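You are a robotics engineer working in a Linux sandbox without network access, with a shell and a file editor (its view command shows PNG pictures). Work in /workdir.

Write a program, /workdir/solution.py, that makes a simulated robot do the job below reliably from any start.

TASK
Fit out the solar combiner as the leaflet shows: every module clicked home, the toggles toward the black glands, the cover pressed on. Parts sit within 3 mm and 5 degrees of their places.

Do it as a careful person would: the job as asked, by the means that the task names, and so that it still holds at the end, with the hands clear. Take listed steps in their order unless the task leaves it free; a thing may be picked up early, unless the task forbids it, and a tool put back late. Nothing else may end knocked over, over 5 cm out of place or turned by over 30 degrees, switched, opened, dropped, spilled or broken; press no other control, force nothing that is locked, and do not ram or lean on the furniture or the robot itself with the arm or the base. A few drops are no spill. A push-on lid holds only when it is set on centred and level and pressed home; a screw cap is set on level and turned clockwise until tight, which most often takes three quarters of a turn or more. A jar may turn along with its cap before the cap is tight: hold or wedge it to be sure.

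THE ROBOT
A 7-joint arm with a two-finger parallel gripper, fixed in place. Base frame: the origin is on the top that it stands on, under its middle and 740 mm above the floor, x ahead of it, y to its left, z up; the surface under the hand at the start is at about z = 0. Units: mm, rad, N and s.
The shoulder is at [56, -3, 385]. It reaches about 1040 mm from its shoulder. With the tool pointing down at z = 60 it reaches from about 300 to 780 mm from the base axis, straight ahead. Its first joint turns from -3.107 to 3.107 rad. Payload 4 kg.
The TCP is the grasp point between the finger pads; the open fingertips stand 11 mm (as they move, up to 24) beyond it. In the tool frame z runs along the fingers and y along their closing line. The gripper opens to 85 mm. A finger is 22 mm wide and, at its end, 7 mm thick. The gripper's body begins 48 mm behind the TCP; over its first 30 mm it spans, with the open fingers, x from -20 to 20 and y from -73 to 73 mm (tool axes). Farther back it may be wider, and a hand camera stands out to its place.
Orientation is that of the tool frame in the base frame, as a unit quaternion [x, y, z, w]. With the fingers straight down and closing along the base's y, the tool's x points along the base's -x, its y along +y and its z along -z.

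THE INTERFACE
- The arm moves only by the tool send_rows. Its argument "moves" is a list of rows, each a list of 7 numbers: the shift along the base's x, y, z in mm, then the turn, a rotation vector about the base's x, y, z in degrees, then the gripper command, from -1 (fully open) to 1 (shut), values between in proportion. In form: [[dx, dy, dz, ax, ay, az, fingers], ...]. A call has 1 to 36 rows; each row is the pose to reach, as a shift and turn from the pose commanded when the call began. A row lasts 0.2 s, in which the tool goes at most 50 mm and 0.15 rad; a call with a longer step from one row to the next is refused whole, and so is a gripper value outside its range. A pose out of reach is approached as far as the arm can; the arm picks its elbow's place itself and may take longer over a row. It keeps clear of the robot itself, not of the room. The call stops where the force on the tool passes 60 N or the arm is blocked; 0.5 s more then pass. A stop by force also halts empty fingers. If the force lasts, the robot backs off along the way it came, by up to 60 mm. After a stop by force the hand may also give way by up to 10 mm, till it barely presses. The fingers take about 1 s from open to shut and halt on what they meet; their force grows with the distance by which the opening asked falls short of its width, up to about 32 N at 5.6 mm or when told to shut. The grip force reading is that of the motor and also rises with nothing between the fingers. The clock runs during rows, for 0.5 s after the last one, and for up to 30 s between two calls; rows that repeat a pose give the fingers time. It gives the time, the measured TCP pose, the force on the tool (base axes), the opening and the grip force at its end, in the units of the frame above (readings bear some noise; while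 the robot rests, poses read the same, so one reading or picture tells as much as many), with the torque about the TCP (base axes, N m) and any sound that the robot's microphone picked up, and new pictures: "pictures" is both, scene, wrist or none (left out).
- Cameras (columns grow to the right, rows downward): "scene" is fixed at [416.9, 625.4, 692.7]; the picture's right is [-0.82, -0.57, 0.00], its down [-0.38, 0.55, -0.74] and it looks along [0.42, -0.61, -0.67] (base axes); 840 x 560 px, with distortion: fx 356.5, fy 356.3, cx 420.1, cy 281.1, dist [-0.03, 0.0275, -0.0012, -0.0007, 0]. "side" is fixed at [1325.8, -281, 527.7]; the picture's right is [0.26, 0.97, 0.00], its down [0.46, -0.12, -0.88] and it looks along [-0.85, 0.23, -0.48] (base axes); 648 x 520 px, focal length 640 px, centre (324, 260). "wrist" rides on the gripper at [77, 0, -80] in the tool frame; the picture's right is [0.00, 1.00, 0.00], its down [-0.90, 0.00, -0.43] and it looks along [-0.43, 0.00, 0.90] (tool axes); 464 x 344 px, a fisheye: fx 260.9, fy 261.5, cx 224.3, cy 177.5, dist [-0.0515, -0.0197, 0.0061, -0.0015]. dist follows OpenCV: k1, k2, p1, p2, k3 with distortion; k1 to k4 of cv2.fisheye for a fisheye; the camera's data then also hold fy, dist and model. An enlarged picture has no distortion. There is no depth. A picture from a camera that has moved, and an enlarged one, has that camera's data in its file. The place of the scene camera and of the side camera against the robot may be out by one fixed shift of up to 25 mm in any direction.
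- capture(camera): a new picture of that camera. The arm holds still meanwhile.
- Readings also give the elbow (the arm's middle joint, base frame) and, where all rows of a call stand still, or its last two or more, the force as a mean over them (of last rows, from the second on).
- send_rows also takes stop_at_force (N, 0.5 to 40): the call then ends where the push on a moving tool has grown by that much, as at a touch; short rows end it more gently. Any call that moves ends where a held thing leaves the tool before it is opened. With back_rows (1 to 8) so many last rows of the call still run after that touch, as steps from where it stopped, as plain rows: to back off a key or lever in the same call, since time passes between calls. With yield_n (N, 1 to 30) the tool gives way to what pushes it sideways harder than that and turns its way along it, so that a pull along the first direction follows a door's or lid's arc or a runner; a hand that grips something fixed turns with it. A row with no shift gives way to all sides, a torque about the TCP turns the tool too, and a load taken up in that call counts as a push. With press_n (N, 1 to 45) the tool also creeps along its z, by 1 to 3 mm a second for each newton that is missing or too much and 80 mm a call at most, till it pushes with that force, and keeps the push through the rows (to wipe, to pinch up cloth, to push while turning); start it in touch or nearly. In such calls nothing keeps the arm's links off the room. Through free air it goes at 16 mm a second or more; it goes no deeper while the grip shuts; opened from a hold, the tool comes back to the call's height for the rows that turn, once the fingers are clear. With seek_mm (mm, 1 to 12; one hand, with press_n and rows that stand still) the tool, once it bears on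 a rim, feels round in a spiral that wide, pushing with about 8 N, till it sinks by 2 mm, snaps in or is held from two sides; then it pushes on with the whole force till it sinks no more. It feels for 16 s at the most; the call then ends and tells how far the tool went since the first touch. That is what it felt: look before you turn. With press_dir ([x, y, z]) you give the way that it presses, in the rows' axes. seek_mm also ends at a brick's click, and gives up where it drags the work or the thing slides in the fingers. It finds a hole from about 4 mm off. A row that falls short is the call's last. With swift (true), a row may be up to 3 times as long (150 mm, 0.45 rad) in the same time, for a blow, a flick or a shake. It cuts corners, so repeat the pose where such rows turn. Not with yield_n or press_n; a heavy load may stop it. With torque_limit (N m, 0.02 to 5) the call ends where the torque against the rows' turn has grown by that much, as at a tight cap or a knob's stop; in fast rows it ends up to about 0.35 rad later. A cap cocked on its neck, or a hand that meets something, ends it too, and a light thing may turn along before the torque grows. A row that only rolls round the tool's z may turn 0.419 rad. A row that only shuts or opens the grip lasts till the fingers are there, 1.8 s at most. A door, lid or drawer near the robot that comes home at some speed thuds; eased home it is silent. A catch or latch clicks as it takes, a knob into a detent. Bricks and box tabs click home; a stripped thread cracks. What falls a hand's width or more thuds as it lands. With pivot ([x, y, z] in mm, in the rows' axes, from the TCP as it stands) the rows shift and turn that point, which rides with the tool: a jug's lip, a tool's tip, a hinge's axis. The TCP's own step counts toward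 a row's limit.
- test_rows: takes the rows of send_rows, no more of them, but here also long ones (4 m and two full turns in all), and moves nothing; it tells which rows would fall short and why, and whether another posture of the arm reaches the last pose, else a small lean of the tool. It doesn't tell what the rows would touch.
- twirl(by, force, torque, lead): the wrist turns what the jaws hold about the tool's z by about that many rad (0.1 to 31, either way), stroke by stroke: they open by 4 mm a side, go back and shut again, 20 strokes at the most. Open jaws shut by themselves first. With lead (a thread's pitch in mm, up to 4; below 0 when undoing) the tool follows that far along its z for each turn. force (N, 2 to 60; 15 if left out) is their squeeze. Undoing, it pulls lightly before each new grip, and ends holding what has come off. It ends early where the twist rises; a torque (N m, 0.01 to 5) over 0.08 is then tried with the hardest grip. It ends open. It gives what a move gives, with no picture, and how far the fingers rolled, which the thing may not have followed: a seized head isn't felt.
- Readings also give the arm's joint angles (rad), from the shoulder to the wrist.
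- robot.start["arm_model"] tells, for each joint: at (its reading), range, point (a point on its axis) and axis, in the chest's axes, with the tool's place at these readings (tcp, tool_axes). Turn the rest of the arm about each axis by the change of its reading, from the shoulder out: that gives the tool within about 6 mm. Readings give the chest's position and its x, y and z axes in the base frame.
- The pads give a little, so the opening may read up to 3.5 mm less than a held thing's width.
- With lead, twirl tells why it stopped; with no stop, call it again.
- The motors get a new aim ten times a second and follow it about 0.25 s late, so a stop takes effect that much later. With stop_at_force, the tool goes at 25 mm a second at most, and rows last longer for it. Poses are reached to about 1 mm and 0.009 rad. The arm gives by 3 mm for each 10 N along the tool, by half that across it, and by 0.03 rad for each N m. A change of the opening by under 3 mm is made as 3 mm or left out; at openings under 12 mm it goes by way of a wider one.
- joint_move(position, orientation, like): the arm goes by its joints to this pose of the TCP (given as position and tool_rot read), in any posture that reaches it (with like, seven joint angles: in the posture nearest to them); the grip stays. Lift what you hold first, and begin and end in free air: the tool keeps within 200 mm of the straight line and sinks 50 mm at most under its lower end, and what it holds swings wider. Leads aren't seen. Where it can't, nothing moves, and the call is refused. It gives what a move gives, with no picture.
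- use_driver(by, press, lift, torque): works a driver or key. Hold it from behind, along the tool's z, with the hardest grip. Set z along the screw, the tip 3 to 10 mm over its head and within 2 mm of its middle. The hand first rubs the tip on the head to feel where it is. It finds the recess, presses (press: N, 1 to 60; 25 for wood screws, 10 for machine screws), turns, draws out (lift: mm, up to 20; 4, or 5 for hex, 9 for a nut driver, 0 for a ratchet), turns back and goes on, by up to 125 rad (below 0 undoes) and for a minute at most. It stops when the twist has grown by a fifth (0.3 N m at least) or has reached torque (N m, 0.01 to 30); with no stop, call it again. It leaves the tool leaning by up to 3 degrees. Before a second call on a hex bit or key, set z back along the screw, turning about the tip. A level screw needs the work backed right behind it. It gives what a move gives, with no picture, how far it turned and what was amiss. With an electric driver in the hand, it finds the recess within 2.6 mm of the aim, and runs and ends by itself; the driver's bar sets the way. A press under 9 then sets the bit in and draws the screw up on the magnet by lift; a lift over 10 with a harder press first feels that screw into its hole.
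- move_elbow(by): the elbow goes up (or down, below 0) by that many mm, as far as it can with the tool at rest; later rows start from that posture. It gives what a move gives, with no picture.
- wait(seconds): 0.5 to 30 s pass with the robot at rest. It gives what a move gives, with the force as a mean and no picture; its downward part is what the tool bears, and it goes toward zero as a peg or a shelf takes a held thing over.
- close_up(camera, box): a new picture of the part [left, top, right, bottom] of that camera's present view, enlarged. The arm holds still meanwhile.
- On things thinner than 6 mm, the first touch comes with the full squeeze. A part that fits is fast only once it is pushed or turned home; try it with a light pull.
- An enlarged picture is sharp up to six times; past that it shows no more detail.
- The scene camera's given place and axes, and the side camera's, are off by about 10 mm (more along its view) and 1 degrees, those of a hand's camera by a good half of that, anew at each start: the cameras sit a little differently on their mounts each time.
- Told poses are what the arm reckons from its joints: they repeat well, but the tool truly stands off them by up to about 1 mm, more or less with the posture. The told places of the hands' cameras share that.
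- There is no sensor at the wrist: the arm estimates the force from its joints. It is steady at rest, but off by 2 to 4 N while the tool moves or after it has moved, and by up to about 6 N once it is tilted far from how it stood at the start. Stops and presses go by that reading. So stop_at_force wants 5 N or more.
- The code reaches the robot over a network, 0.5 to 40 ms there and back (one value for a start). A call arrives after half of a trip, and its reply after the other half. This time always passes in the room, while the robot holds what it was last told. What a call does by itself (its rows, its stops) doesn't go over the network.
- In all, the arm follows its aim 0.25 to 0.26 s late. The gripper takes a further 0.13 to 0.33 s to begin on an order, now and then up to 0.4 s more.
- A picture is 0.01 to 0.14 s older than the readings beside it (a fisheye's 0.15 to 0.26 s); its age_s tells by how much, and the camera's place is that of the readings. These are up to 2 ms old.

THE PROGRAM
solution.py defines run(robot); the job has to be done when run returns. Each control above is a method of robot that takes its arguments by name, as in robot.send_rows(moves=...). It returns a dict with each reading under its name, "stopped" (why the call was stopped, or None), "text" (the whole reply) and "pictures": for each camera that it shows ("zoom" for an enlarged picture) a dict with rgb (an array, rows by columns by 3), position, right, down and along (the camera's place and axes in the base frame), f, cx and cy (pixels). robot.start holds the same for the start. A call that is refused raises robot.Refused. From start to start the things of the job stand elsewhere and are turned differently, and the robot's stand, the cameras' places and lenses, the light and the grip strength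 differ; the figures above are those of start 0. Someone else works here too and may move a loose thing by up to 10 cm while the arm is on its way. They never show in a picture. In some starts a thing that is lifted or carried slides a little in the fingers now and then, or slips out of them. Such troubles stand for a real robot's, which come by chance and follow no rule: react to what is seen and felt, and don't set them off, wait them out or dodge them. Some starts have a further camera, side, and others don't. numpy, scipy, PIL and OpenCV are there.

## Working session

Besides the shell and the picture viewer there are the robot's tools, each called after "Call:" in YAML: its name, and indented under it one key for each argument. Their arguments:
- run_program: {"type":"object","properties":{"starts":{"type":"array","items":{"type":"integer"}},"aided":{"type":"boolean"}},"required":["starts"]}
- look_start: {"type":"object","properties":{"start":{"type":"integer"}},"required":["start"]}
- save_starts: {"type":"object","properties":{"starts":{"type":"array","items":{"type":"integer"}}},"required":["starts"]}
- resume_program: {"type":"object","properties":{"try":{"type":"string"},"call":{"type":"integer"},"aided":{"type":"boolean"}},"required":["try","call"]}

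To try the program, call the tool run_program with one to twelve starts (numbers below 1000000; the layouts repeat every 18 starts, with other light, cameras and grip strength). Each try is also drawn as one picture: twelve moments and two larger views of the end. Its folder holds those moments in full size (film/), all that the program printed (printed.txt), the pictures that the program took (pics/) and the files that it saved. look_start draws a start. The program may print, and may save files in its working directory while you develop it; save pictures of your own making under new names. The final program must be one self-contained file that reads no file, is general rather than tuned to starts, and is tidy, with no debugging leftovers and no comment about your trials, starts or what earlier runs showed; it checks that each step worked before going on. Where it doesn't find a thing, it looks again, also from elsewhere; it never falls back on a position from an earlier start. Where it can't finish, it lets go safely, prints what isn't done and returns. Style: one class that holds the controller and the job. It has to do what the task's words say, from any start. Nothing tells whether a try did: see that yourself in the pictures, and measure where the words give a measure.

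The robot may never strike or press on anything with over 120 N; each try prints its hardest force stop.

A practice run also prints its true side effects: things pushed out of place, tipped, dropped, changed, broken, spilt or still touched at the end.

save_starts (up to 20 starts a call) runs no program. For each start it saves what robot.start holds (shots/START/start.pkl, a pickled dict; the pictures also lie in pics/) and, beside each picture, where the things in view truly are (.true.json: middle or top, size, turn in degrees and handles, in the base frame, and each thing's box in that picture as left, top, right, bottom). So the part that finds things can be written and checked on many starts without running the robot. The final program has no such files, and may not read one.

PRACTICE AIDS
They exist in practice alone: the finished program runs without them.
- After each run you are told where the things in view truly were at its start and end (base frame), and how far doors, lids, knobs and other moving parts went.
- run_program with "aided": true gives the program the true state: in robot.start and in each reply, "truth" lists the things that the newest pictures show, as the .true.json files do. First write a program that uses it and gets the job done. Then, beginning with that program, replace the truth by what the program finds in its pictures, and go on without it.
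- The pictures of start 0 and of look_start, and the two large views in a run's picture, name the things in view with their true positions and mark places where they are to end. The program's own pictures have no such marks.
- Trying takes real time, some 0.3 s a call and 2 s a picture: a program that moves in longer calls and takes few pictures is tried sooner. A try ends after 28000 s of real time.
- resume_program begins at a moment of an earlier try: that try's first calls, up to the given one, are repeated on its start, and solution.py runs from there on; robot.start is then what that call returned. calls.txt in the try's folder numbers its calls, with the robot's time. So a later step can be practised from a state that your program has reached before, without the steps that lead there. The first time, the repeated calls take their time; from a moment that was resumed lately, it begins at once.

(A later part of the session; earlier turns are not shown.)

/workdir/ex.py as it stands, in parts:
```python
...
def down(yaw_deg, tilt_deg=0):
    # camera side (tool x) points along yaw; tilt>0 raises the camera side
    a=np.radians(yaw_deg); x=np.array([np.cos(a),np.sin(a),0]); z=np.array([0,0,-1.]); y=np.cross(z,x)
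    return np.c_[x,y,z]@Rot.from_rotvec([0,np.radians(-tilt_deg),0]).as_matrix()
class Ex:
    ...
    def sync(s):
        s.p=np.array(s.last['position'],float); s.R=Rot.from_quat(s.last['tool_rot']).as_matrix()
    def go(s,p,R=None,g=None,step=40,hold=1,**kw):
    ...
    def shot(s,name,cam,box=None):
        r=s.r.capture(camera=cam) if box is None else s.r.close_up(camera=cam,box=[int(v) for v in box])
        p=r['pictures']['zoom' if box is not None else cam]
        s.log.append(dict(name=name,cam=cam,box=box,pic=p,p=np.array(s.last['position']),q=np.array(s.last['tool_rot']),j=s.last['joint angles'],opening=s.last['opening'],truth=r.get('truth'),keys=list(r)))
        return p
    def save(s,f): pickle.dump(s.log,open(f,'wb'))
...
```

View /workdir/v/a.png

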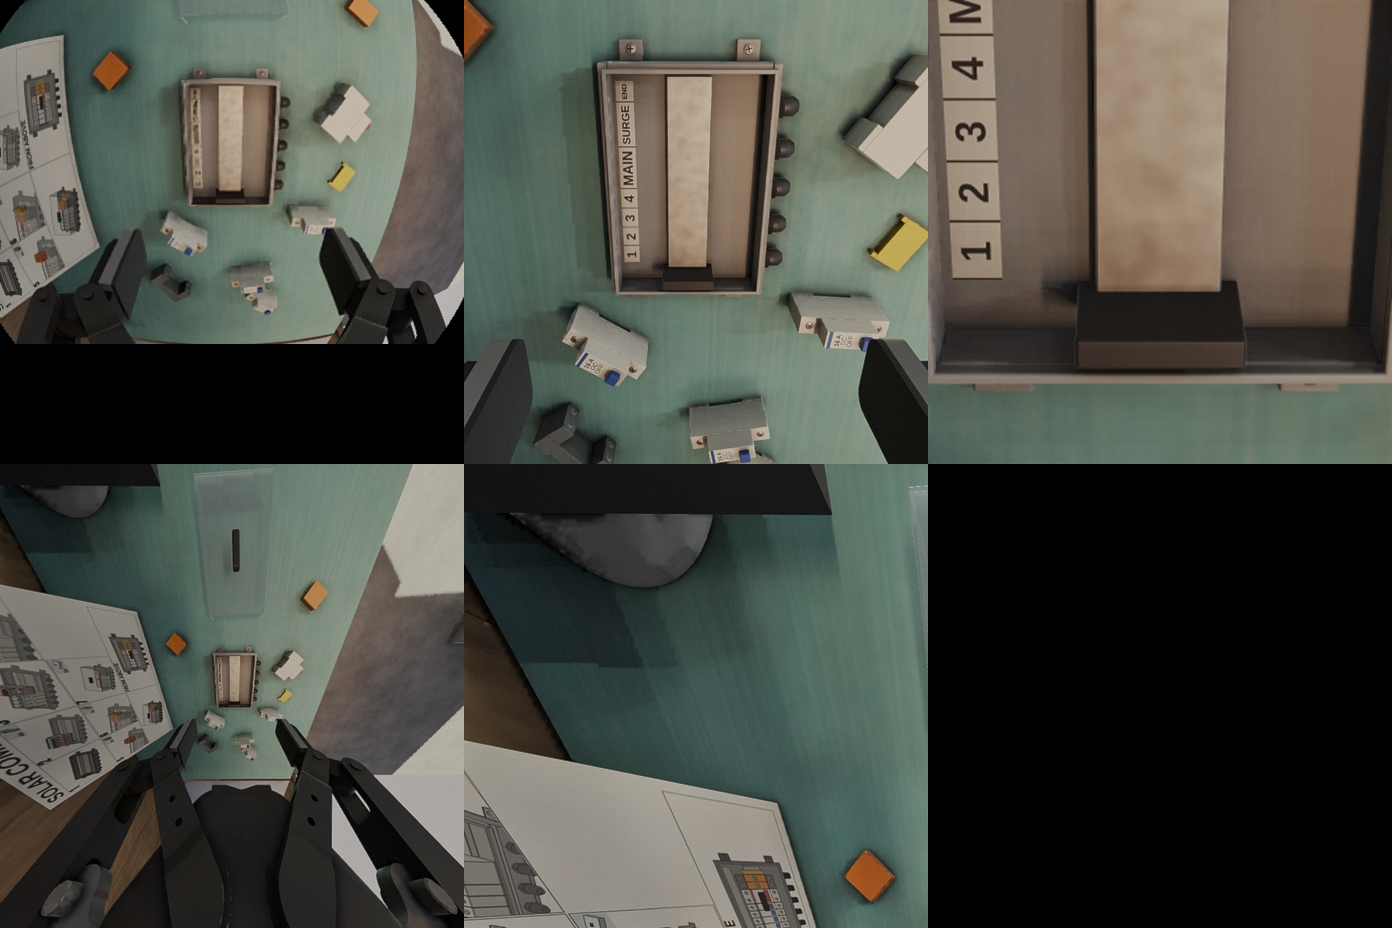

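View /workdir/v/b.png

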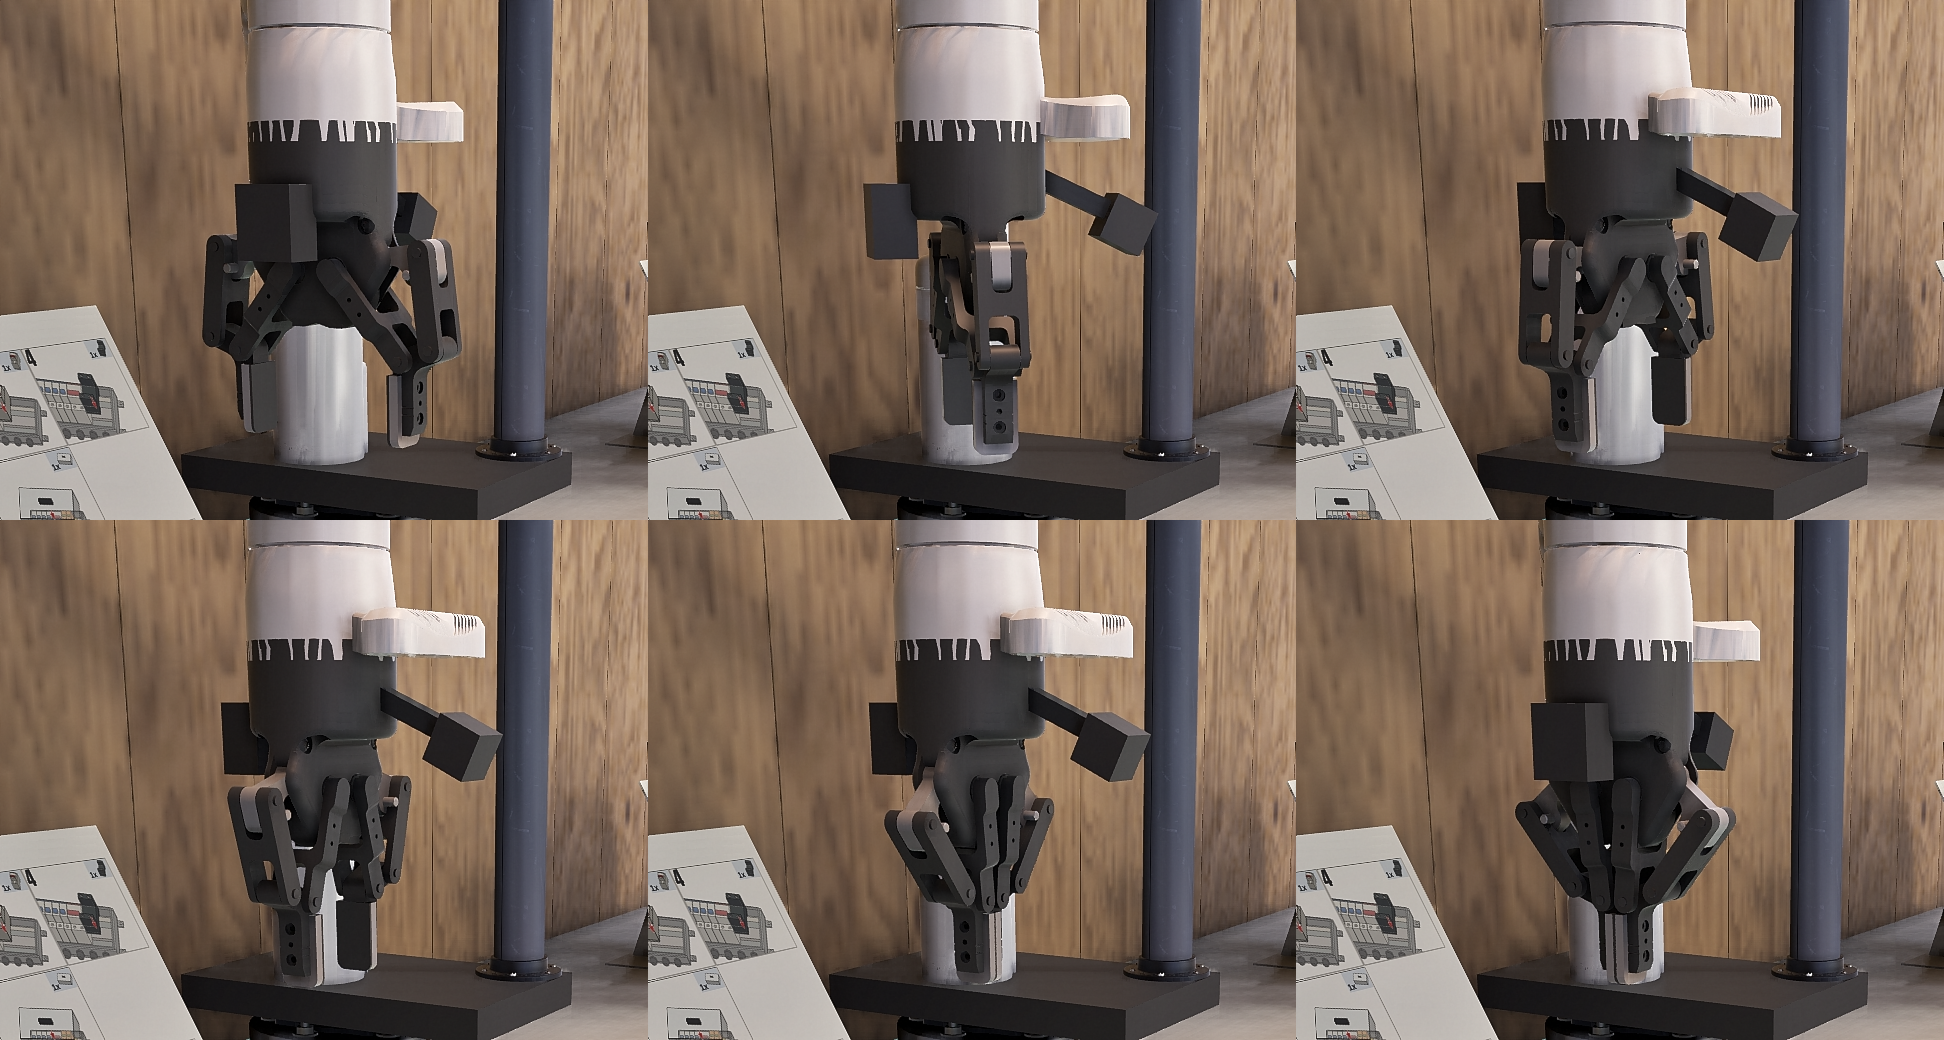

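```bash
cd /workdir; cat >> ex.py <<'E'
CAM=np.array([77,0,-80.]); AL=np.array([-0.43,0,0.903])
def wrap(a): return (a+np.pi)%(2*np.pi)-np.pi
def j7(p,R):
    W=p-309.5*R[:,2]; phi=np.arctan2(W[1],W[0]-60); return wrap(np.arctan2(R[1,0],R[0,0])-phi)
def view_pose(T,yaw,tilt,dist,off=8):
    R=down(yaw,tilt); a=np.radians(25.4-off); d=R@np.array([-np.sin(a),0,np.cos(a)])
    return np.array(T,float)-d*dist-R@CAM,R
def travel(e,p,R):
    a,b=j7(e.p,e.R),j7(p,R)
    if abs(a-b)>2.0:
        pm=(e.p+p)/2; pm[2]=max(e.p[2],p[2]); phi=np.arctan2(pm[1],pm[0]-60)
        e.go(pm,down(np.degrees(phi+(a+b)/2)),hold=0)
    return e.go(p,R,hold=3)
def fish(w,X):
    d=np.atleast_2d(X)-w['position']; c=d@np.c_[w['right'],w['down'],w['along']]
    r=np.hypot(c[:,0],c[:,1]); th=np.arctan2(r,c[:,2]); k=w['dist']; td=th*(1+k[0]*th**2+k[1]*th**4+k[2]*th**6+k[3]*th**8)
    return np.c_[w['cx']+w['f']*td*c[:,0]/r,w['cy']+w['fy']*td*c[:,1]/r]
def zoom_at(e,name,T,rad):
    w=dict(e.r.start['pictures']['wrist']); R=e.R
    w['position']=e.p+R@CAM; w['right']=R[:,1]; w['along']=R@AL; w['down']=np.cross(w['along'],w['right'])
    c=fish(w,T)[0]; h=w['f']*rad/np.linalg.norm(T-w['position'])
    return e.shot(name,'wrist',[max(0,c[0]-h),max(0,c[1]-h),min(464,c[0]+h),min(344,c[1]+h)])
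E
cat > solution.py <<'E'
import sys; sys.path.insert(0,'/workdir')
from ex import *
def run(robot):
    e=Ex(robot)
    e.go([440,340,320],down(180))
    B=np.array([440,340,15.])
    for yaw,tilt in [(180,0),(135,0),(90,-15),(45,0),(0,-20),(-45,0),(-90,0),(-90,35),(180,-20)]:
        p,R=view_pose(B,yaw,tilt,300); r=travel(e,p,R); print(yaw,tilt,r['position'],r['joint angles'])
        zoom_at(e,'box',B,125)
        if tilt!=0:
            for d in [(-65,-35),(65,-35),(65,35),(-65,35)]: zoom_at(e,'boxq',B+[d[0],d[1],0],60)
    for name,T,rad in [('brk',[601,485,36],55),('iso',[429,525,18],60),('stop',[536,538,5],35),('cart',[244,553,9],38),('cover',[196,343,39],135),('base',[774,224,18],55)]:
        T=np.array(T,float); phi=np.degrees(np.arctan2(T[1],T[0]-60))
        views=[(-150,-20),(-75,-20),(0,20),(0,-20),(75,-20),(150,-20)]
        if name=='base': views=[(-150,-20),(-100,-20),(0,20),(100,-20),(150,-20)]
        if name=='cover': views=[(-100,0),(-50,-10),(0,-20),(50,-10),(100,0)]
        e.go(e.p*[1,1,0]+[0,0,220])
        for yaw,tilt in views:
            p,R=view_pose(T,phi+yaw,tilt,340 if name=='cover' else 270); r=travel(e,p,R); print(name,yaw,tilt,r['position'],r['joint angles'])
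            zoom_at(e,name,T,rad)
    e.save('log.pkl')
E
```

```text
(no output)
```

Call:
run_program:
  starts: [14]
  aided: true

```text
start 14: the program ran to its end; ended at 165 s after 116 calls; force stops 0; side effects: none; picture: runs/005_start14/film.png
truly, at the start (base frame, mm): string breaker middle [601.0, 485.0, 36.0], turned 176.0 degrees; string breaker middle [631.0, 269.0, 36.0], turned 146.0 degrees; string breaker middle [737.0, 390.0, 36.0], turned -169.0 degrees; string breaker middle [806.0, 416.0, 36.0], turned 143.0 degrees; main isolator middle [429.0, 525.0, 18.0], turned 56.0 degrees; surge base middle [774.0, 224.0, 18.0], turned -53.0 degrees; surge cartridge middle [358.0, 167.0, 9.0], turned 42.0 degrees; surge cartridge middle [244.0, 553.0, 9.0], turned 147.0 degrees; end stop middle [536.0, 538.0, 5.0], turned 59.0 degrees; clear cover middle [196.0, 343.0, 39.0], turned 3.0 degrees
truly, at the end (base frame, mm): string breaker middle [601.0, 485.0, 36.0], turned 176.0 degrees; string breaker middle [631.0, 269.0, 36.0], turned 146.0 degrees; string breaker middle [737.0, 390.0, 36.0], turned -169.0 degrees; string breaker middle [806.0, 416.0, 36.0], turned 143.0 degrees; main isolator middle [429.0, 525.0, 18.0], turned 56.0 degrees; surge base middle [774.0, 224.0, 18.0], turned -53.0 degrees; surge cartridge middle [358.0, 167.0, 9.0], turned 42.0 degrees; surge cartridge middle [244.0, 553.0, 9.0], turned 147.0 degrees; end stop middle [536.0, 538.0, 5.0], turned 59.0 degrees; clear cover middle [196.0, 343.0, 39.0], turned 3.0 degrees; leaflet middle [489.0, -25.0, 133.0], turned -179.0 degrees
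76, 1.025, -0.061, 1.264, 2.421]
brk 150 -20 [548.5, 390.7, 214.8] [0.445, 1.401, -0.562, 0.15, 0.093, 1.963, 2.775]
iso -150 -20 [325.9, 475.9, 196.2] [1.166, 1.295, 0.682, 0.489, -0.609, 2.03, -2.459]
iso -75 -20 [267.2, 438.9, 196.7] [1.73, 0.974, 0.675, 1.34, -0.07, 1.278, -1.482]
iso 0 20 [358.1, 471.1, 193.8] [1.218, 0.958, 0.182, 1.084, 0.105, 1.34, -0.017]
iso 0 -20 [288.2, 372.2, 196.5] [0.67, 0.744, -0.935, 2.255, 1.665, 1.019, -1.796]
iso 75 -20 [357.7, 374.6, 197.1] [0.239, 0.654, -0.475, 2.035, 2.405, -0.34, -0.731]
iso 150 -20 [372.4, 443.1, 196.9] [0.721, 1.033, -0.009, 1.012, 2.733, -1.511, -0.129]
stop -150 -20 [413.2, 470.6, 220.0] [1.548, 1.646, 2.208, 1.133, 1.632, -1.948, -3.06]
stop -75 -20 [350.8, 440.0, 220.3] [1.868, 1.553, 2.007, 1.943, 1.499, -1.621, -1.349]
stop 0 20 [441.9, 461.4, 217.5] [0.731, 1.361, 0.117, 0.18, 2.684, -2.053, -1.054]
stop 0 -20 [362.1, 370.6, 220.6] [0.583, 0.541, -0.059, 1.927, 2.447, -0.613, -0.192]
stop 75 -20 [431.3, 365.8, 220.6] [0.679, 0.93, 0.126, 1.091, 2.794, -1.508, 0.691]
stop 150 -20 [453.9, 431.5, 220.7] [1.04, 1.232, 0.648, 0.482, 2.765, -1.901, 1.775]
cart -150 -20 [255.5, 459.2, 225.7] [1.649, 0.738, 0.902, 1.684, 2.347, -1.059, -0.627]
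cart -75 -20 [210.0, 406.9, 225.8] [1.555, 0.609, 0.614, 1.761, 2.646, -1.018, 0.424]
cart 0 20 [273.9, 452.9, 222.7] [1.18, 1.22, 0.15, 0.579, 3.058, -2.053, 1.143]
cart 0 -20 [234.8, 337.9, 226.0] [1.379, 0.443, 0.435, 1.991, 2.819, -0.787, 1.504]
cart 75 -20 [300.5, 360.9, 225.9] [1.196, 0.545, 0.305, 1.78, 2.953, -0.892, 2.749]
cart 150 -20 [297.0, 387.5, 225.5] [1.148, 0.572, 0.175, 1.71, 3.046, -0.908, 3.079]
cover -100 0 [227.3, 126.1, 331.8] [1.707, 0.449, 1.92, 2.217, 2.616, -1.449, 0.058]
cover -50 -10 [202.7, 131.0, 332.1] [1.827, 0.726, 2.124, 2.231, 2.604, -1.585, 0.71]
cover 0 -20 [201.9, 126.7, 331.3] [1.826, 0.726, 2.138, 2.241, 2.611, -1.578, 0.798]
cover 50 -10 [233.1, 166.9, 338.2] [1.887, 1.026, 2.059, 2.028, 2.569, -1.684, 1.443]
cover 100 0 [214.3, 179.0, 338.3] [1.887, 1.424, 2.484, 2.096, 2.489, -1.911, 2.192]
base -150 -20 [792.6, 104.9, 247.1] [0.468, 1.358, 1.761, 0.55, 1.635, -1.655, -3.061]
base -100 -20 [746.7, 119.6, 247.3] [0.621, 1.328, 1.707, 1.018, 1.566, -1.635, -1.897]
base 0 20 [764.7, 108.4, 246.5] [0.089, 1.328, 1.511, 0.037, 1.408, -1.829, -1.965]
base 100 -20 [753.6, 90.2, 245.9] [-0.005, 1.353, 1.531, 0.042, 1.211, -1.874, -1.449]
base 150 -20 [753.1, 90.5, 246.7] [-0.007, 1.351, 1.531, 0.035, 1.211, -1.876, -1.44]
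```

```bash
cd /workdir; head -10 runs/005_start14/printed.txt; python3 - <<'E'
import pickle,cv2,numpy as np
L=pickle.load(open('runs/005_start14/log.pkl','rb'))
def M(idx,out,cols):
    ims=[L[i]['pic']['rgb'][...,::-1].copy() for i in idx]
    for i,im in zip(idx,ims): cv2.putText(im,str(i),(5,20),0,0.7,(0,255,255),2)
    while len(ims)%cols: ims.append(ims[0]*0)
    cv2.imwrite(out,np.vstack([np.hstack(ims[k:k+cols]) for k in range(0,len(ims),cols)]))
print([(i,l['name']) for i,l in enumerate(L)])
M([i for i,l in enumerate(L) if l['name']=='box']+[3,4,5],'v/a.png',4)
M([i for i,l in enumerate(L) if l['name'] in('brk','iso','stop','cart')][::2],'v/b.png',4)
E
```

```text
180 0 [426.7, 339.9, 221.6] [0.785, 0.637, 0.066, 1.59, -0.051, 0.915, 2.44]
135 0 [430.2, 349.2, 221.1] [0.92, 0.661, 0.272, 1.562, -0.204, 0.946, 1.777]
90 -15 [440.0, 298.8, 217.9] [0.726, 0.559, 0.298, 1.833, -0.6, 0.737, 1.536]
45 0 [448.6, 349.4, 221.2] [1.117, 0.75, 0.667, 1.52, -0.508, 1.049, 0.459]
0 -20 [381.5, 339.4, 213.5] [1.688, 0.717, 1.04, 1.981, -0.649, 0.585, -0.333]
-45 0 [448.5, 331.1, 221.7] [1.288, 0.867, 1.065, 1.574, -0.803, 1.187, -0.843]
-90 0 [440.0, 327.3, 221.5] [1.37, 0.948, 1.244, 1.616, -0.932, 1.276, -1.524]
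-90 35 [439.6, 211.4, 176.9] [0.553, 0.742, 0.674, 2.096, -1.349, 1.094, -0.492]
180 -20 [497.9, 339.7, 213.4] [0.492, 0.986, -0.161, 0.965, -0.059, 1.485, 2.553]
brk -150 -20 [581.1, 478.6, 212.8] [0.827, 1.37, 0.726, 0.028, -0.548, 1.805, -1.121]
[(0, 'box'), (1, 'box'), (2, 'box'), (3, 'boxq'), (4, 'boxq'), (5, 'boxq'), (6, 'boxq'), (7, 'box'), (8, 'box'), (9, 'boxq'), (10, 'boxq'), (11, 'boxq'), (12, 'boxq'), (13, 'box'), (14, 'box'), (15, 'box'), (16, 'boxq'), (17, 'boxq'), (18, 'boxq'), (19, 'boxq'), (20, 'box'), (21, 'boxq'), (22, 'boxq'), (23, 'boxq'), (24, 'boxq'), (25, 'brk'), (26, 'brk'), (27, 'brk'), (28, 'brk'), (29, 'brk'), (30, 'brk'), (31, 'iso'), (32, 'iso'), (33, 'iso'), (34, 'iso'), (35, 'iso'), (36, 'iso'), (37, 'stop'), (38, 'stop'), (39, 'stop'), (40, 'stop'), (41, 'stop'), (42, 'stop'), (43, 'cart'), (44, 'cart'), (45, 'cart'), (46, 'cart'), (47, 'cart'), (48, 'cart'), (49, 'cover'), (50, 'cover'), (51, 'cover'), (52, 'cover'), (53, 'cover'), (54, 'base'), (55, 'base'), (56, 'base'), (57, 'base'), (58, 'base')]
```

View /workdir/v/a.png

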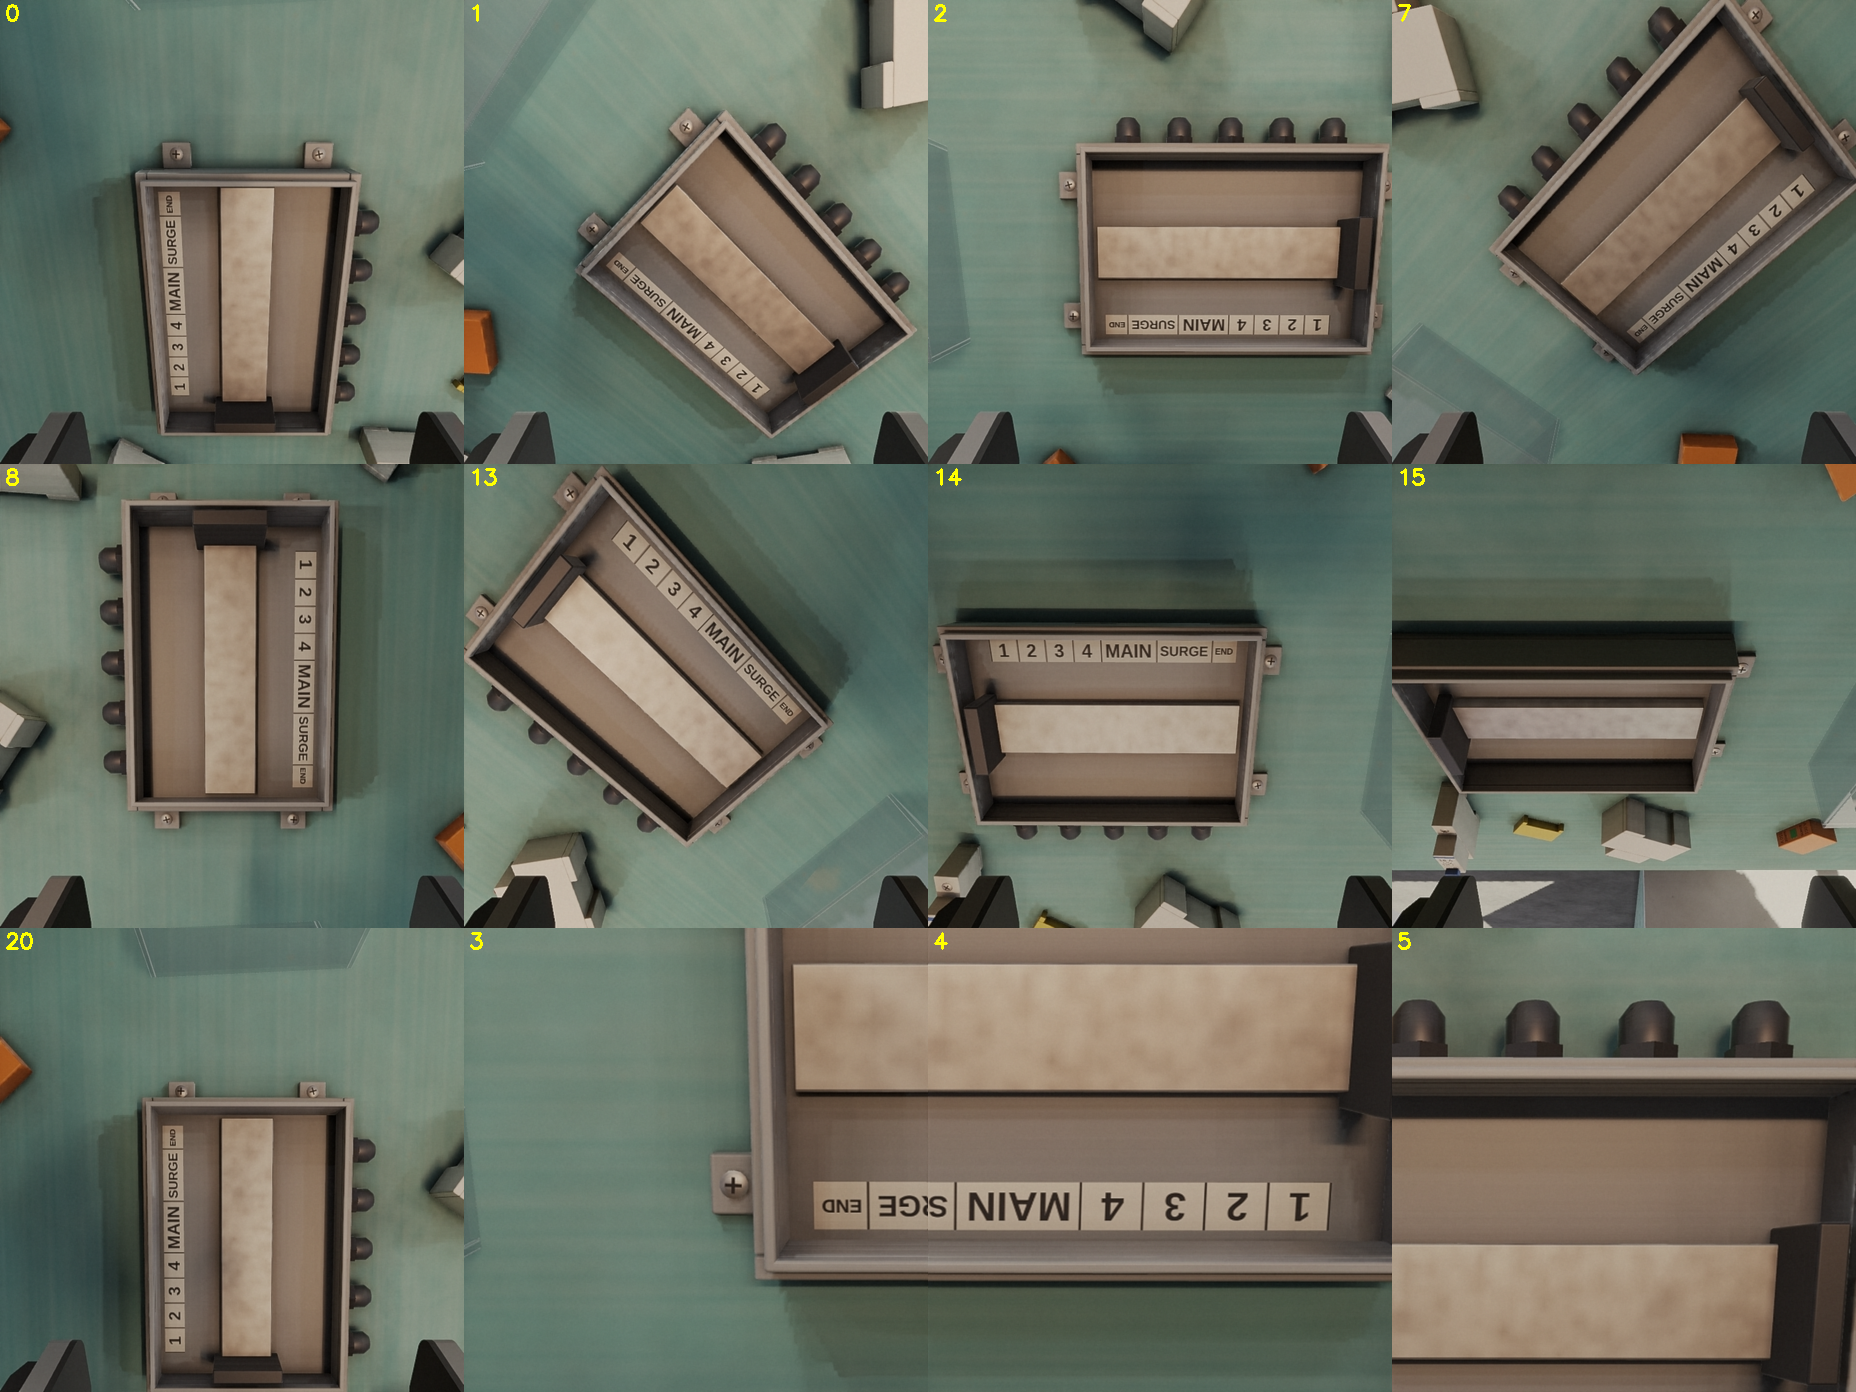

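View /workdir/v/b.png

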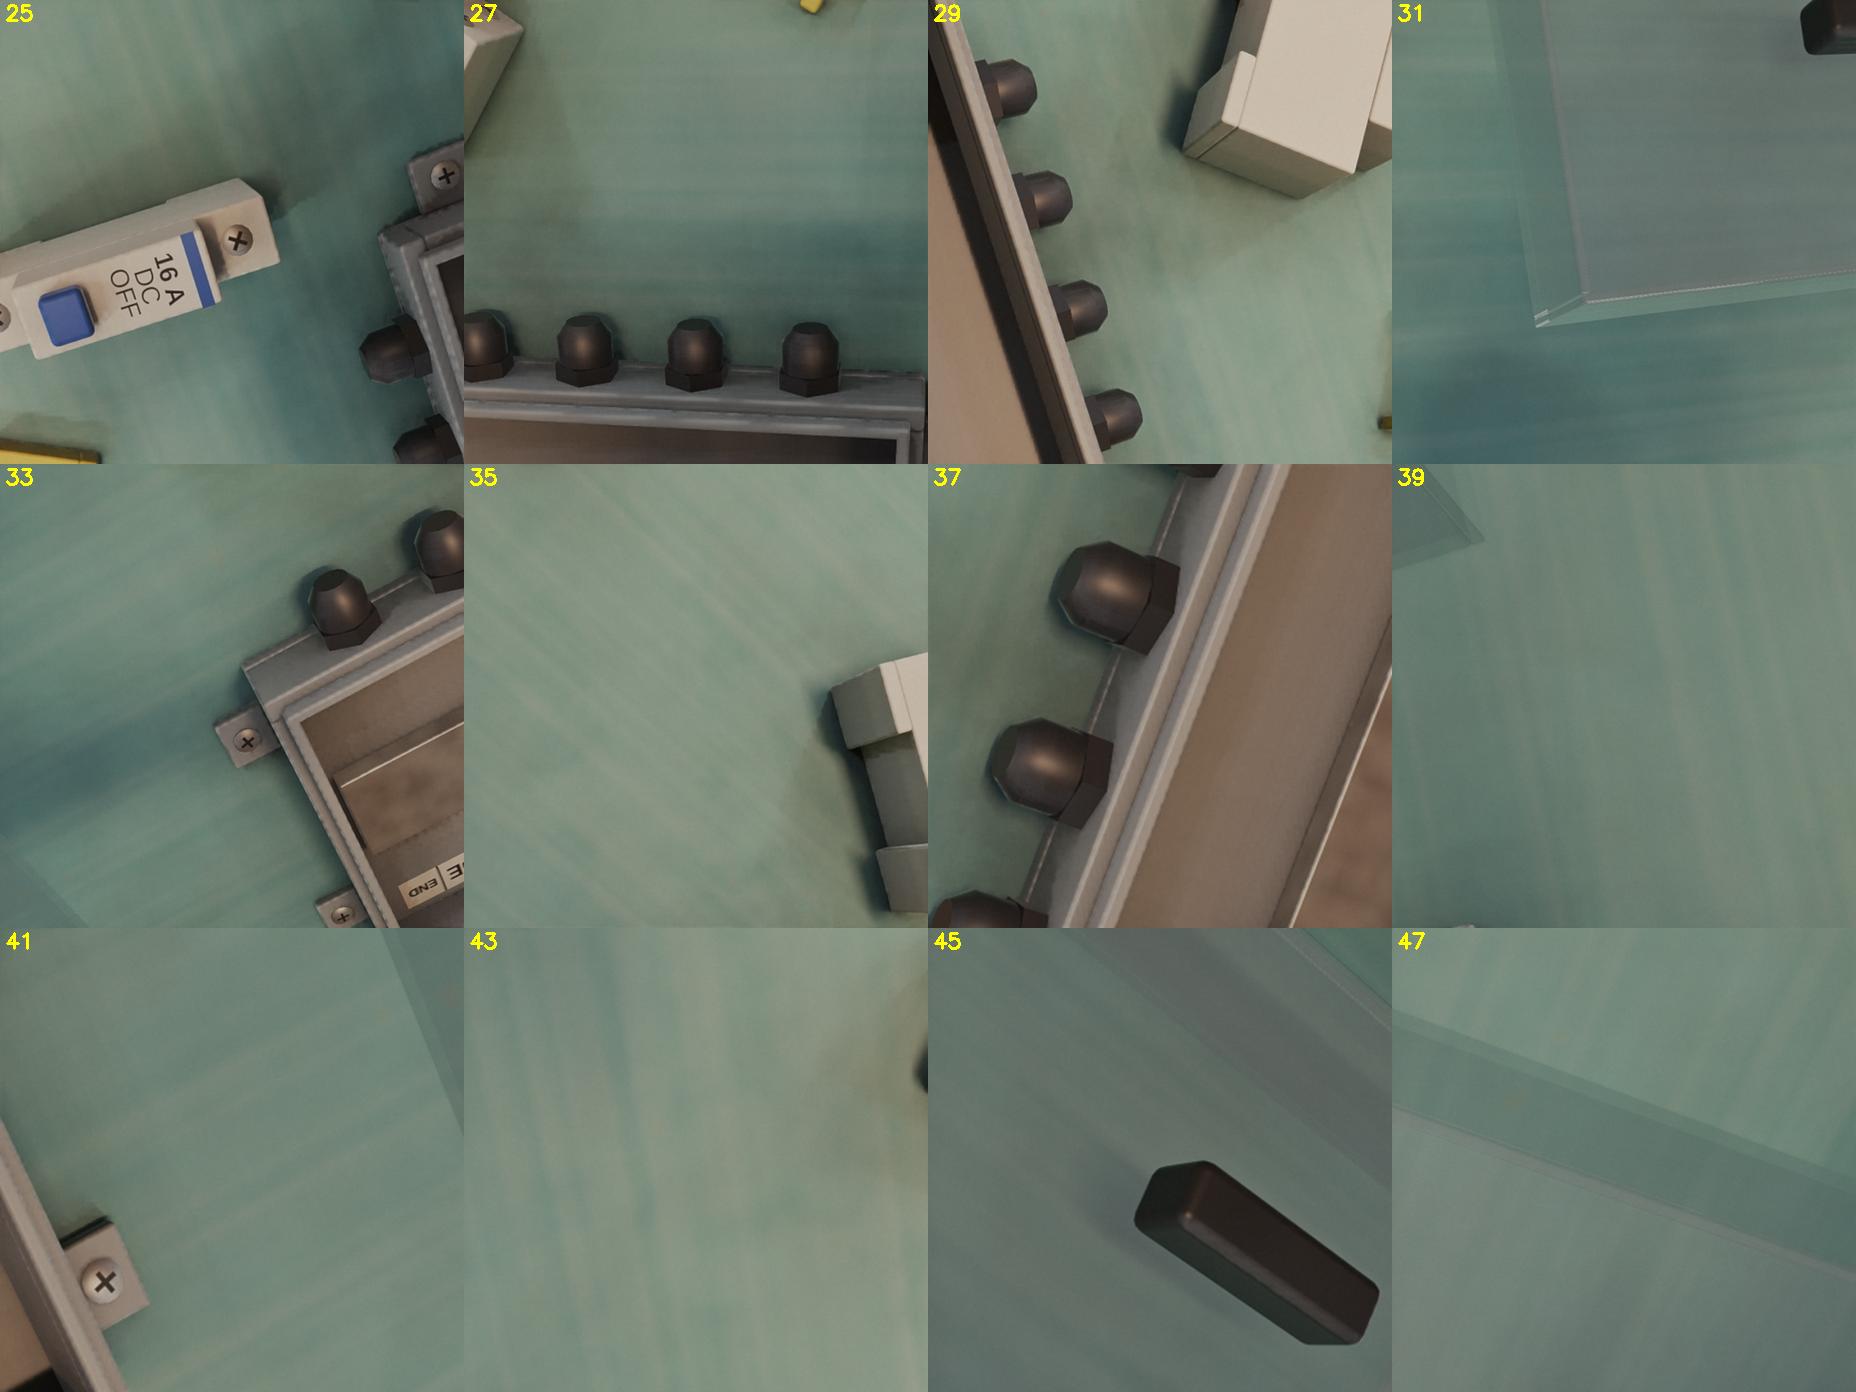

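```bash
cd /workdir; cat > kin.py <<'E'
import numpy as np
from scipy.spatial.transform import Rotation as Rot
def rot(axis, a):
    x,y,z=axis; c,s=np.cos(a),np.sin(a); C=1-c
    return np.array([[c+x*x*C,x*y*C-z*s,x*z*C+y*s],[x*y*C+z*s,c+y*y*C,y*z*C-x*s],[x*z*C-y*s,y*z*C+x*s,c+z*z*C]])
class Arm:
    def __init__(s,start):
        m=start['arm_model']; C=np.array(start['chest axes']).T; c=np.array(start['chest position'])
        s.at=np.array(m['at']); s.rng=np.array(m['range'])
        s.pt=np.array(m['point'])@C.T+c; s.ax=np.array(m['axis'])@C.T; s.ax/=np.linalg.norm(s.ax,axis=1)[:,None]
        s.p0=C@m['tcp']+c; s.R0=Rot.from_matrix(C@np.array(m['tool_axes']).T).as_matrix()
    def fk(s,q):
        R=np.eye(3); t=np.zeros(3); P=[];A=[]
        for i in range(7):
            P.append(R@s.pt[i]+t); A.append(R@s.ax[i])
            Ri=rot(s.ax[i],q[i]-s.at[i]); t=t+R@(s.pt[i]-Ri@s.pt[i]); R=R@Ri
        return R@s.p0+t,R@s.R0,np.array(P),np.array(A)
if __name__=='__main__':
    import pickle
    np.set_printoptions(precision=3,suppress=True)
    for k in [0,3,14]:
        a=Arm(pickle.load(open(f'shots/{k}/start.pkl','rb')))
        print(k); [print(x) for x in a.fk(np.zeros(7))]
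    L=pickle.load(open('runs/005_start14/log.pkl','rb'))
    print(np.array([np.r_[a.fk(l['j'])[0]-l['p'],np.degrees(Rot.from_matrix(a.fk(l['j'])[1]@Rot.from_quat(l['q']).as_matrix().T).as_rotvec())] for l in L[::4]]))
E
python3 kin.py
```

```text
0
[  60.044    1.508 1429.432]
[[-1.  0.  0.]
 [-0. -1.  0.]
 [ 0.  0.  1.]]
[[  59.9      0.112  256.5  ]
 [  59.899   -5.308  384.8  ]
 [  59.88   -11.643  595.195]
 [  59.917   -5.284  805.562]
 [  59.867    1.082 1013.929]
 [  59.874    1.258 1119.932]
 [  59.97     1.461 1287.331]]
[[ 0.  0.  1.]
 [-0.  1.  0.]
 [-0.  0. -1.]
 [-0.  1. -0.]
 [ 0. -0. -1.]
 [-0.  1. -0.]
 [-0. -0. -1.]]
3
[  59.805    1.346 1429.455]
[[-1.  0.  0.]
 [-0. -1.  0.]
 [ 0.  0.  1.]]
[[  59.9     -0.1    256.5  ]
 [  59.923   -5.431  384.8  ]
 [  59.938  -11.84   595.177]
 [  59.864   -5.504  805.573]
 [  59.833    0.924 1014.027]
 [  59.87     1.093 1119.955]
 [  59.812    1.309 1287.455]]
[[ 0.  0.  1.]
 [-0.  1.  0.]
 [-0. -0. -1.]
 [-0.  1. -0.]
 [-0. -0. -1.]
 [-0.  1. -0.]
 [-0. -0. -1.]]
14
[  60.161    1.356 1429.458]
[[-1. -0. -0.]
 [ 0. -1.  0.]
 [-0.  0.  1.]]
[[  60.1     -0.012  256.4  ]
 [  60.121   -5.416  384.7  ]
 [  60.108  -11.716  595.16 ]
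 [  60.057   -5.398  805.515]
 [  60.116    0.952 1013.982]
 [  60.123    1.129 1119.957]
 [  60.162    1.338 1287.358]]
[[ 0.  0.  1.]
 [ 0.  1.  0.]
 [-0. -0. -1.]
 [ 0.  1. -0.]
 [-0.  0. -1.]
 [ 0.  1. -0.]
 [ 0. -0. -1.]]
[[ 0.597 -0.191 -0.061 -0.016 -0.009 -0.057]
 [-0.362  0.362 -0.264  0.1    0.032  0.102]
 [-0.044  0.154 -0.141 -0.003  0.052 -0.058]
 [-0.044  0.154 -0.141 -0.003  0.052 -0.058]
 [ 0.147 -0.48  -0.177 -0.094  0.052  0.043]
 [ 1.061 -0.165  0.336  0.092 -0.195  0.011]
 [ 1.061 -0.165  0.336  0.092 -0.195  0.011]
 [ 0.5   -0.418 -0.633 -0.015  0.003 -0.029]
 [-0.72  -0.333 -0.236 -0.101  0.065 -0.095]
 [-0.004  0.517  0.018  0.088  0.055 -0.036]
 [ 0.463 -0.09  -0.048  0.012  0.011 -0.007]
 [ 0.463 -0.874 -0.52  -0.135  0.043 -0.013]
 [ 0.973 -0.153 -0.055  0.024  0.075 -0.06 ]
 [ 0.035 -0.35  -0.061 -0.036  0.077 -0.02 ]
 [ 0.437  0.528  0.18   0.063  0.004  0.05 ]]
```

```bash
cd /workdir; cat >> ex.py <<'E'
SH=np.array([60,0,384.8]); UP,FORE,HAND=420.8,314.3,309.5
def Rz(a): c,s=np.cos(a),np.sin(a); return np.array([[c,-s,0],[s,c,0],[0,0,1.]])
def Ry(a): c,s=np.cos(a),np.sin(a); return np.array([[c,0,s],[0,1.,0],[-s,0,c]])
def ik(p,R,sw=0.):
    d=p-HAND*R[:,2]-SH; D=np.linalg.norm(d)
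    if not 250<D<728: return None
    u=d/D; a=(UP**2-FORE**2+D*D)/(2*D); v=np.array([0,0,1.])-u*u[2]; v/=np.linalg.norm(v)
    E=a*u+np.sqrt(UP**2-a*a)*(v*np.cos(sw)+np.cross(u,v)*np.sin(sw))
    q1=np.arctan2(E[1],E[0]); q2=np.arccos(E[2]/UP); phi=np.arctan2(d[1],d[0])
    if abs(wrap(q1-phi))>np.pi/2: q1,q2=wrap(q1+np.pi),-q2
    A=Rz(q1)@Ry(q2); f=A.T@(d-E)/FORE
    q3=-np.arctan2(f[1],f[0]); q4=np.arccos(f[2]); M=(A@Rz(-q3)@Ry(q4)).T@R
    q=np.array([q1,q2,q3,q4,-np.arctan2(M[1,2],M[0,2]),np.arccos(M[2,2]),wrap(np.pi-np.arctan2(M[2,1],-M[2,0]))])
    if abs(q[6])>3.0 or q[5]>1.98 or q[5]<0.2 or abs(q[4])>2.5: return None
    return q
def jm(e,p,R):
    q=ik(p,R)
    if q is None: print('no ik',p); return None
    r=e.r.joint_move(position=[float(v) for v in p],orientation=[float(v) for v in Rot.from_matrix(R).as_quat()],like=[float(v) for v in q])
    t=r['time_s']
    e.last=e.r.wait(seconds=0.5); e.sync()
    print(np.round(p,1),r['position'],e.last['position'],np.round(q,2),e.last['joint angles'],t)
    return r
E
cat > solution.py <<'E'
import sys; sys.path.insert(0,'/workdir')
from ex import *
def run(robot):
    e=Ex(robot)
    print(jm(e,np.array([440,340,320.]),down(180))['text'])
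    B=np.array([455,345,15.])
    for yaw,tilt in [(180,0),(90,-15),(0,-20),(-90,0),(180,25),(90,25)]:
        p,R=view_pose(B,yaw,tilt,280)
        if not jm(e,p,R): continue
        zoom_at(e,'box',B,125)
        for d in [(-65,-35),(65,-35),(65,35),(-65,35)]: zoom_at(e,'boxq',B+[d[0],d[1],0],55)
    for name,T,rad in [('brk',[601,485,36],55),('iso',[429,525,18],60),('stop',[536,538,5],35),('cart',[244,553,9],38),('cover',[196,343,39],135),('base',[774,224,18],55)]:
        T=np.array(T,float); phi=np.degrees(np.arctan2(T[1],T[0]-60))
        views=[(-150,0),(-75,5),(0,20),(0,-20),(75,5),(150,0)]
        if name in('base','brk'): views=[(-160,-40),(-130,-30),(-75,15),(0,-20),(0,5),(0,25),(75,15),(130,-30)]
        if name=='cover': views=[(-150,0),(-100,0),(-50,-10),(0,-20),(100,0),(150,10)]
        for yaw,tilt in views:
            p,R=view_pose(T,phi+yaw,tilt,340 if name=='cover' else 270)
            if jm(e,p,R): zoom_at(e,name,T,rad)
    e.save('log.pkl')
E
python3 - <<'E'
from ex import *
print(down(0,20))
print(ik(np.array([356.1,-419.9,289.3]),down(180)))
E
```

```text
[[ 0.93969262  0.         -0.34202014]
 [ 0.         -1.          0.        ]
 [-0.34202014  0.         -0.93969262]]
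[-9.56610389e-01  5.81723961e-01 -8.08604216e-17  1.44216903e+00
  4.94162931e-17  1.11769966e+00 -2.18498226e+00]
```

Call:
run_program:
  starts: [14]
  aided: true

```text
start 14: the program ran to its end; ended at 200 s after 107 calls; force stops 0; side effects: none; picture: runs/006_start14/film.png
truly, at the start (base frame, mm): string breaker middle [601.0, 485.0, 36.0], turned 176.0 degrees; string breaker middle [631.0, 269.0, 36.0], turned 146.0 degrees; string breaker middle [737.0, 390.0, 36.0], turned -169.0 degrees; string breaker middle [806.0, 416.0, 36.0], turned 143.0 degrees; main isolator middle [429.0, 525.0, 18.0], turned 56.0 degrees; surge base middle [774.0, 224.0, 18.0], turned -53.0 degrees; surge cartridge middle [358.0, 167.0, 9.0], turned 42.0 degrees; surge cartridge middle [244.0, 553.0, 9.0], turned 147.0 degrees; end stop middle [536.0, 538.0, 5.0], turned 59.0 degrees; clear cover middle [196.0, 343.0, 39.0], turned 3.0 degrees
truly, at the end (base frame, mm): string breaker middle [601.0, 485.0, 36.0], turned 176.0 degrees; string breaker middle [631.0, 269.0, 36.0], turned 146.0 degrees; string breaker middle [737.0, 390.0, 36.0], turned -169.0 degrees; string breaker middle [806.0, 416.0, 36.0], turned 143.0 degrees; main isolator middle [429.0, 525.0, 18.0], turned 56.0 degrees; surge base middle [774.0, 224.0, 18.0], turned -53.0 degrees; surge cartridge middle [358.0, 167.0, 9.0], turned 42.0 degrees; surge cartridge middle [244.0, 553.0, 9.0], turned 147.0 degrees; end stop middle [536.0, 538.0, 5.0], turned 59.0 degrees; clear cover middle [196.0, 343.0, 39.0], turned 3.0 degrees; leaflet middle [489.0, -25.0, 133.0], turned -179.0 degrees
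82.6] [532.9, 536.4, 182.6] [532.7, 536.5, 182.8] [ 0.85  1.27 -0.    0.37  0.    1.51  2.62] [0.841, 1.26, -0.038, 0.379, 0.038, 1.499, 2.606] 113.0
[244.8 549.3 186.6] [244.8, 550.0, 186.5] [244.8, 550.0, 186.4] [ 1.25  0.84  0.    1.29 -0.    1.   -2.61] [1.258, 0.843, 0.024, 1.295, -0.019, 1.004, -2.599] 129.7
[263.2 551.9 185.6] [262.7, 551.6, 185.4] [263.3, 551.5, 185.8] [ 1.17  0.88  0.    1.22 -0.09  1.07 -1.19] [1.162, 0.881, -0.019, 1.218, -0.075, 1.072, -1.197] 135.5
no ik [264.29198814 613.98624698 174.65208892]
[225.9 498.7 177.2] [225.5, 498.5, 177.1] [225.6, 498.6, 176.9] [ 1.25  0.62  0.    1.93 -0.    0.25  0.  ] [1.227, 0.618, -0.026, 1.93, 0.047, 0.243, -0.042] 140.6
[228.  563.6 185.6] [227.6, 563.1, 185.8] [227.7, 563.2, 185.7] [1.32 0.88 0.   1.22 0.09 1.07 1.19] [1.307, 0.883, -0.03, 1.215, 0.12, 1.077, 1.175] 145.8
[241.2 550.5 186.6] [241.2, 550.6, 186.0] [241.1, 550.5, 185.8] [ 1.25  0.84 -0.    1.29  0.    1.    2.61] [1.258, 0.845, 0.012, 1.293, -0.009, 1.005, 2.618] 151.7
[199.6 318.6 283.4] [199.3, 318.9, 283.8] [199.3, 318.9, 283.6] [ 1.16  0.25  0.    2.01 -0.    0.88 -2.58] [1.168, 0.25, 0.016, 2.007, -0.007, 0.881, -2.571] 168.4
[217.  330.1 283.4] [217.6, 329.9, 283.3] [217.4, 329.8, 283.2] [ 1.13  0.29 -0.    1.95  0.    0.9  -1.68] [1.094, 0.29, -0.035, 1.951, 0.012, 0.904, -1.688] 172.7
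[178.8 337.3 284. ] [178.3, 337.8, 284.1] [178.5, 337.7, 284.1] [ 1.36  0.22  0.    2.07  0.22  0.78 -1.19] [1.307, 0.218, -0.065, 2.07, 0.239, 0.777, -1.213] 175.9
[173.7 286.8 277.1] [173.5, 287.2, 277.4] [173.5, 287.3, 277.3] [ 1.19 -0.01  0.    2.44 -0.    0.36  0.  ] [1.077, -0.003, -0.113, 2.428, 0.002, 0.368, -0.003] 181.1
[171.8 348.  283.4] [172.0, 348.1, 283.5] [172.0, 348.0, 283.4] [ 1.26  0.29  0.    1.95 -0.    0.9   1.68] [1.213, 0.288, -0.052, 1.953, 0.019, 0.897, 1.662] 187.6
[143.7 301.6 275.4] [143.6, 301.2, 275.4] [143.7, 301.2, 275.3] [ 1.42  0.12 -0.    2.24  0.19  0.66  2.25] [1.368, 0.119, -0.054, 2.239, 0.211, 0.665, 2.229] 191.0
no ik [862.41473235 291.64211918 156.48855723]
no ik [806.8642216  303.02107133 173.71549342]
no ik [800.58554457 182.13691368 188.62354026]
[719.4 206.9 186.2] [719.4, 206.8, 185.8] [719.4, 207.0, 186.2] [ 0.3   0.88 -0.    1.28 -0.    0.63  0.  ] [0.312, 0.88, 0.019, 1.283, -0.017, 0.63, 0.016] 199.2
no ik [792.32872508 229.75018826 194.64284542]
no ik [848.8685202  247.4881632  177.41992516]
no ik [771.90778619 273.54726852 188.62354026]
no ik [846.1137515  177.91319474 173.71549342]
```

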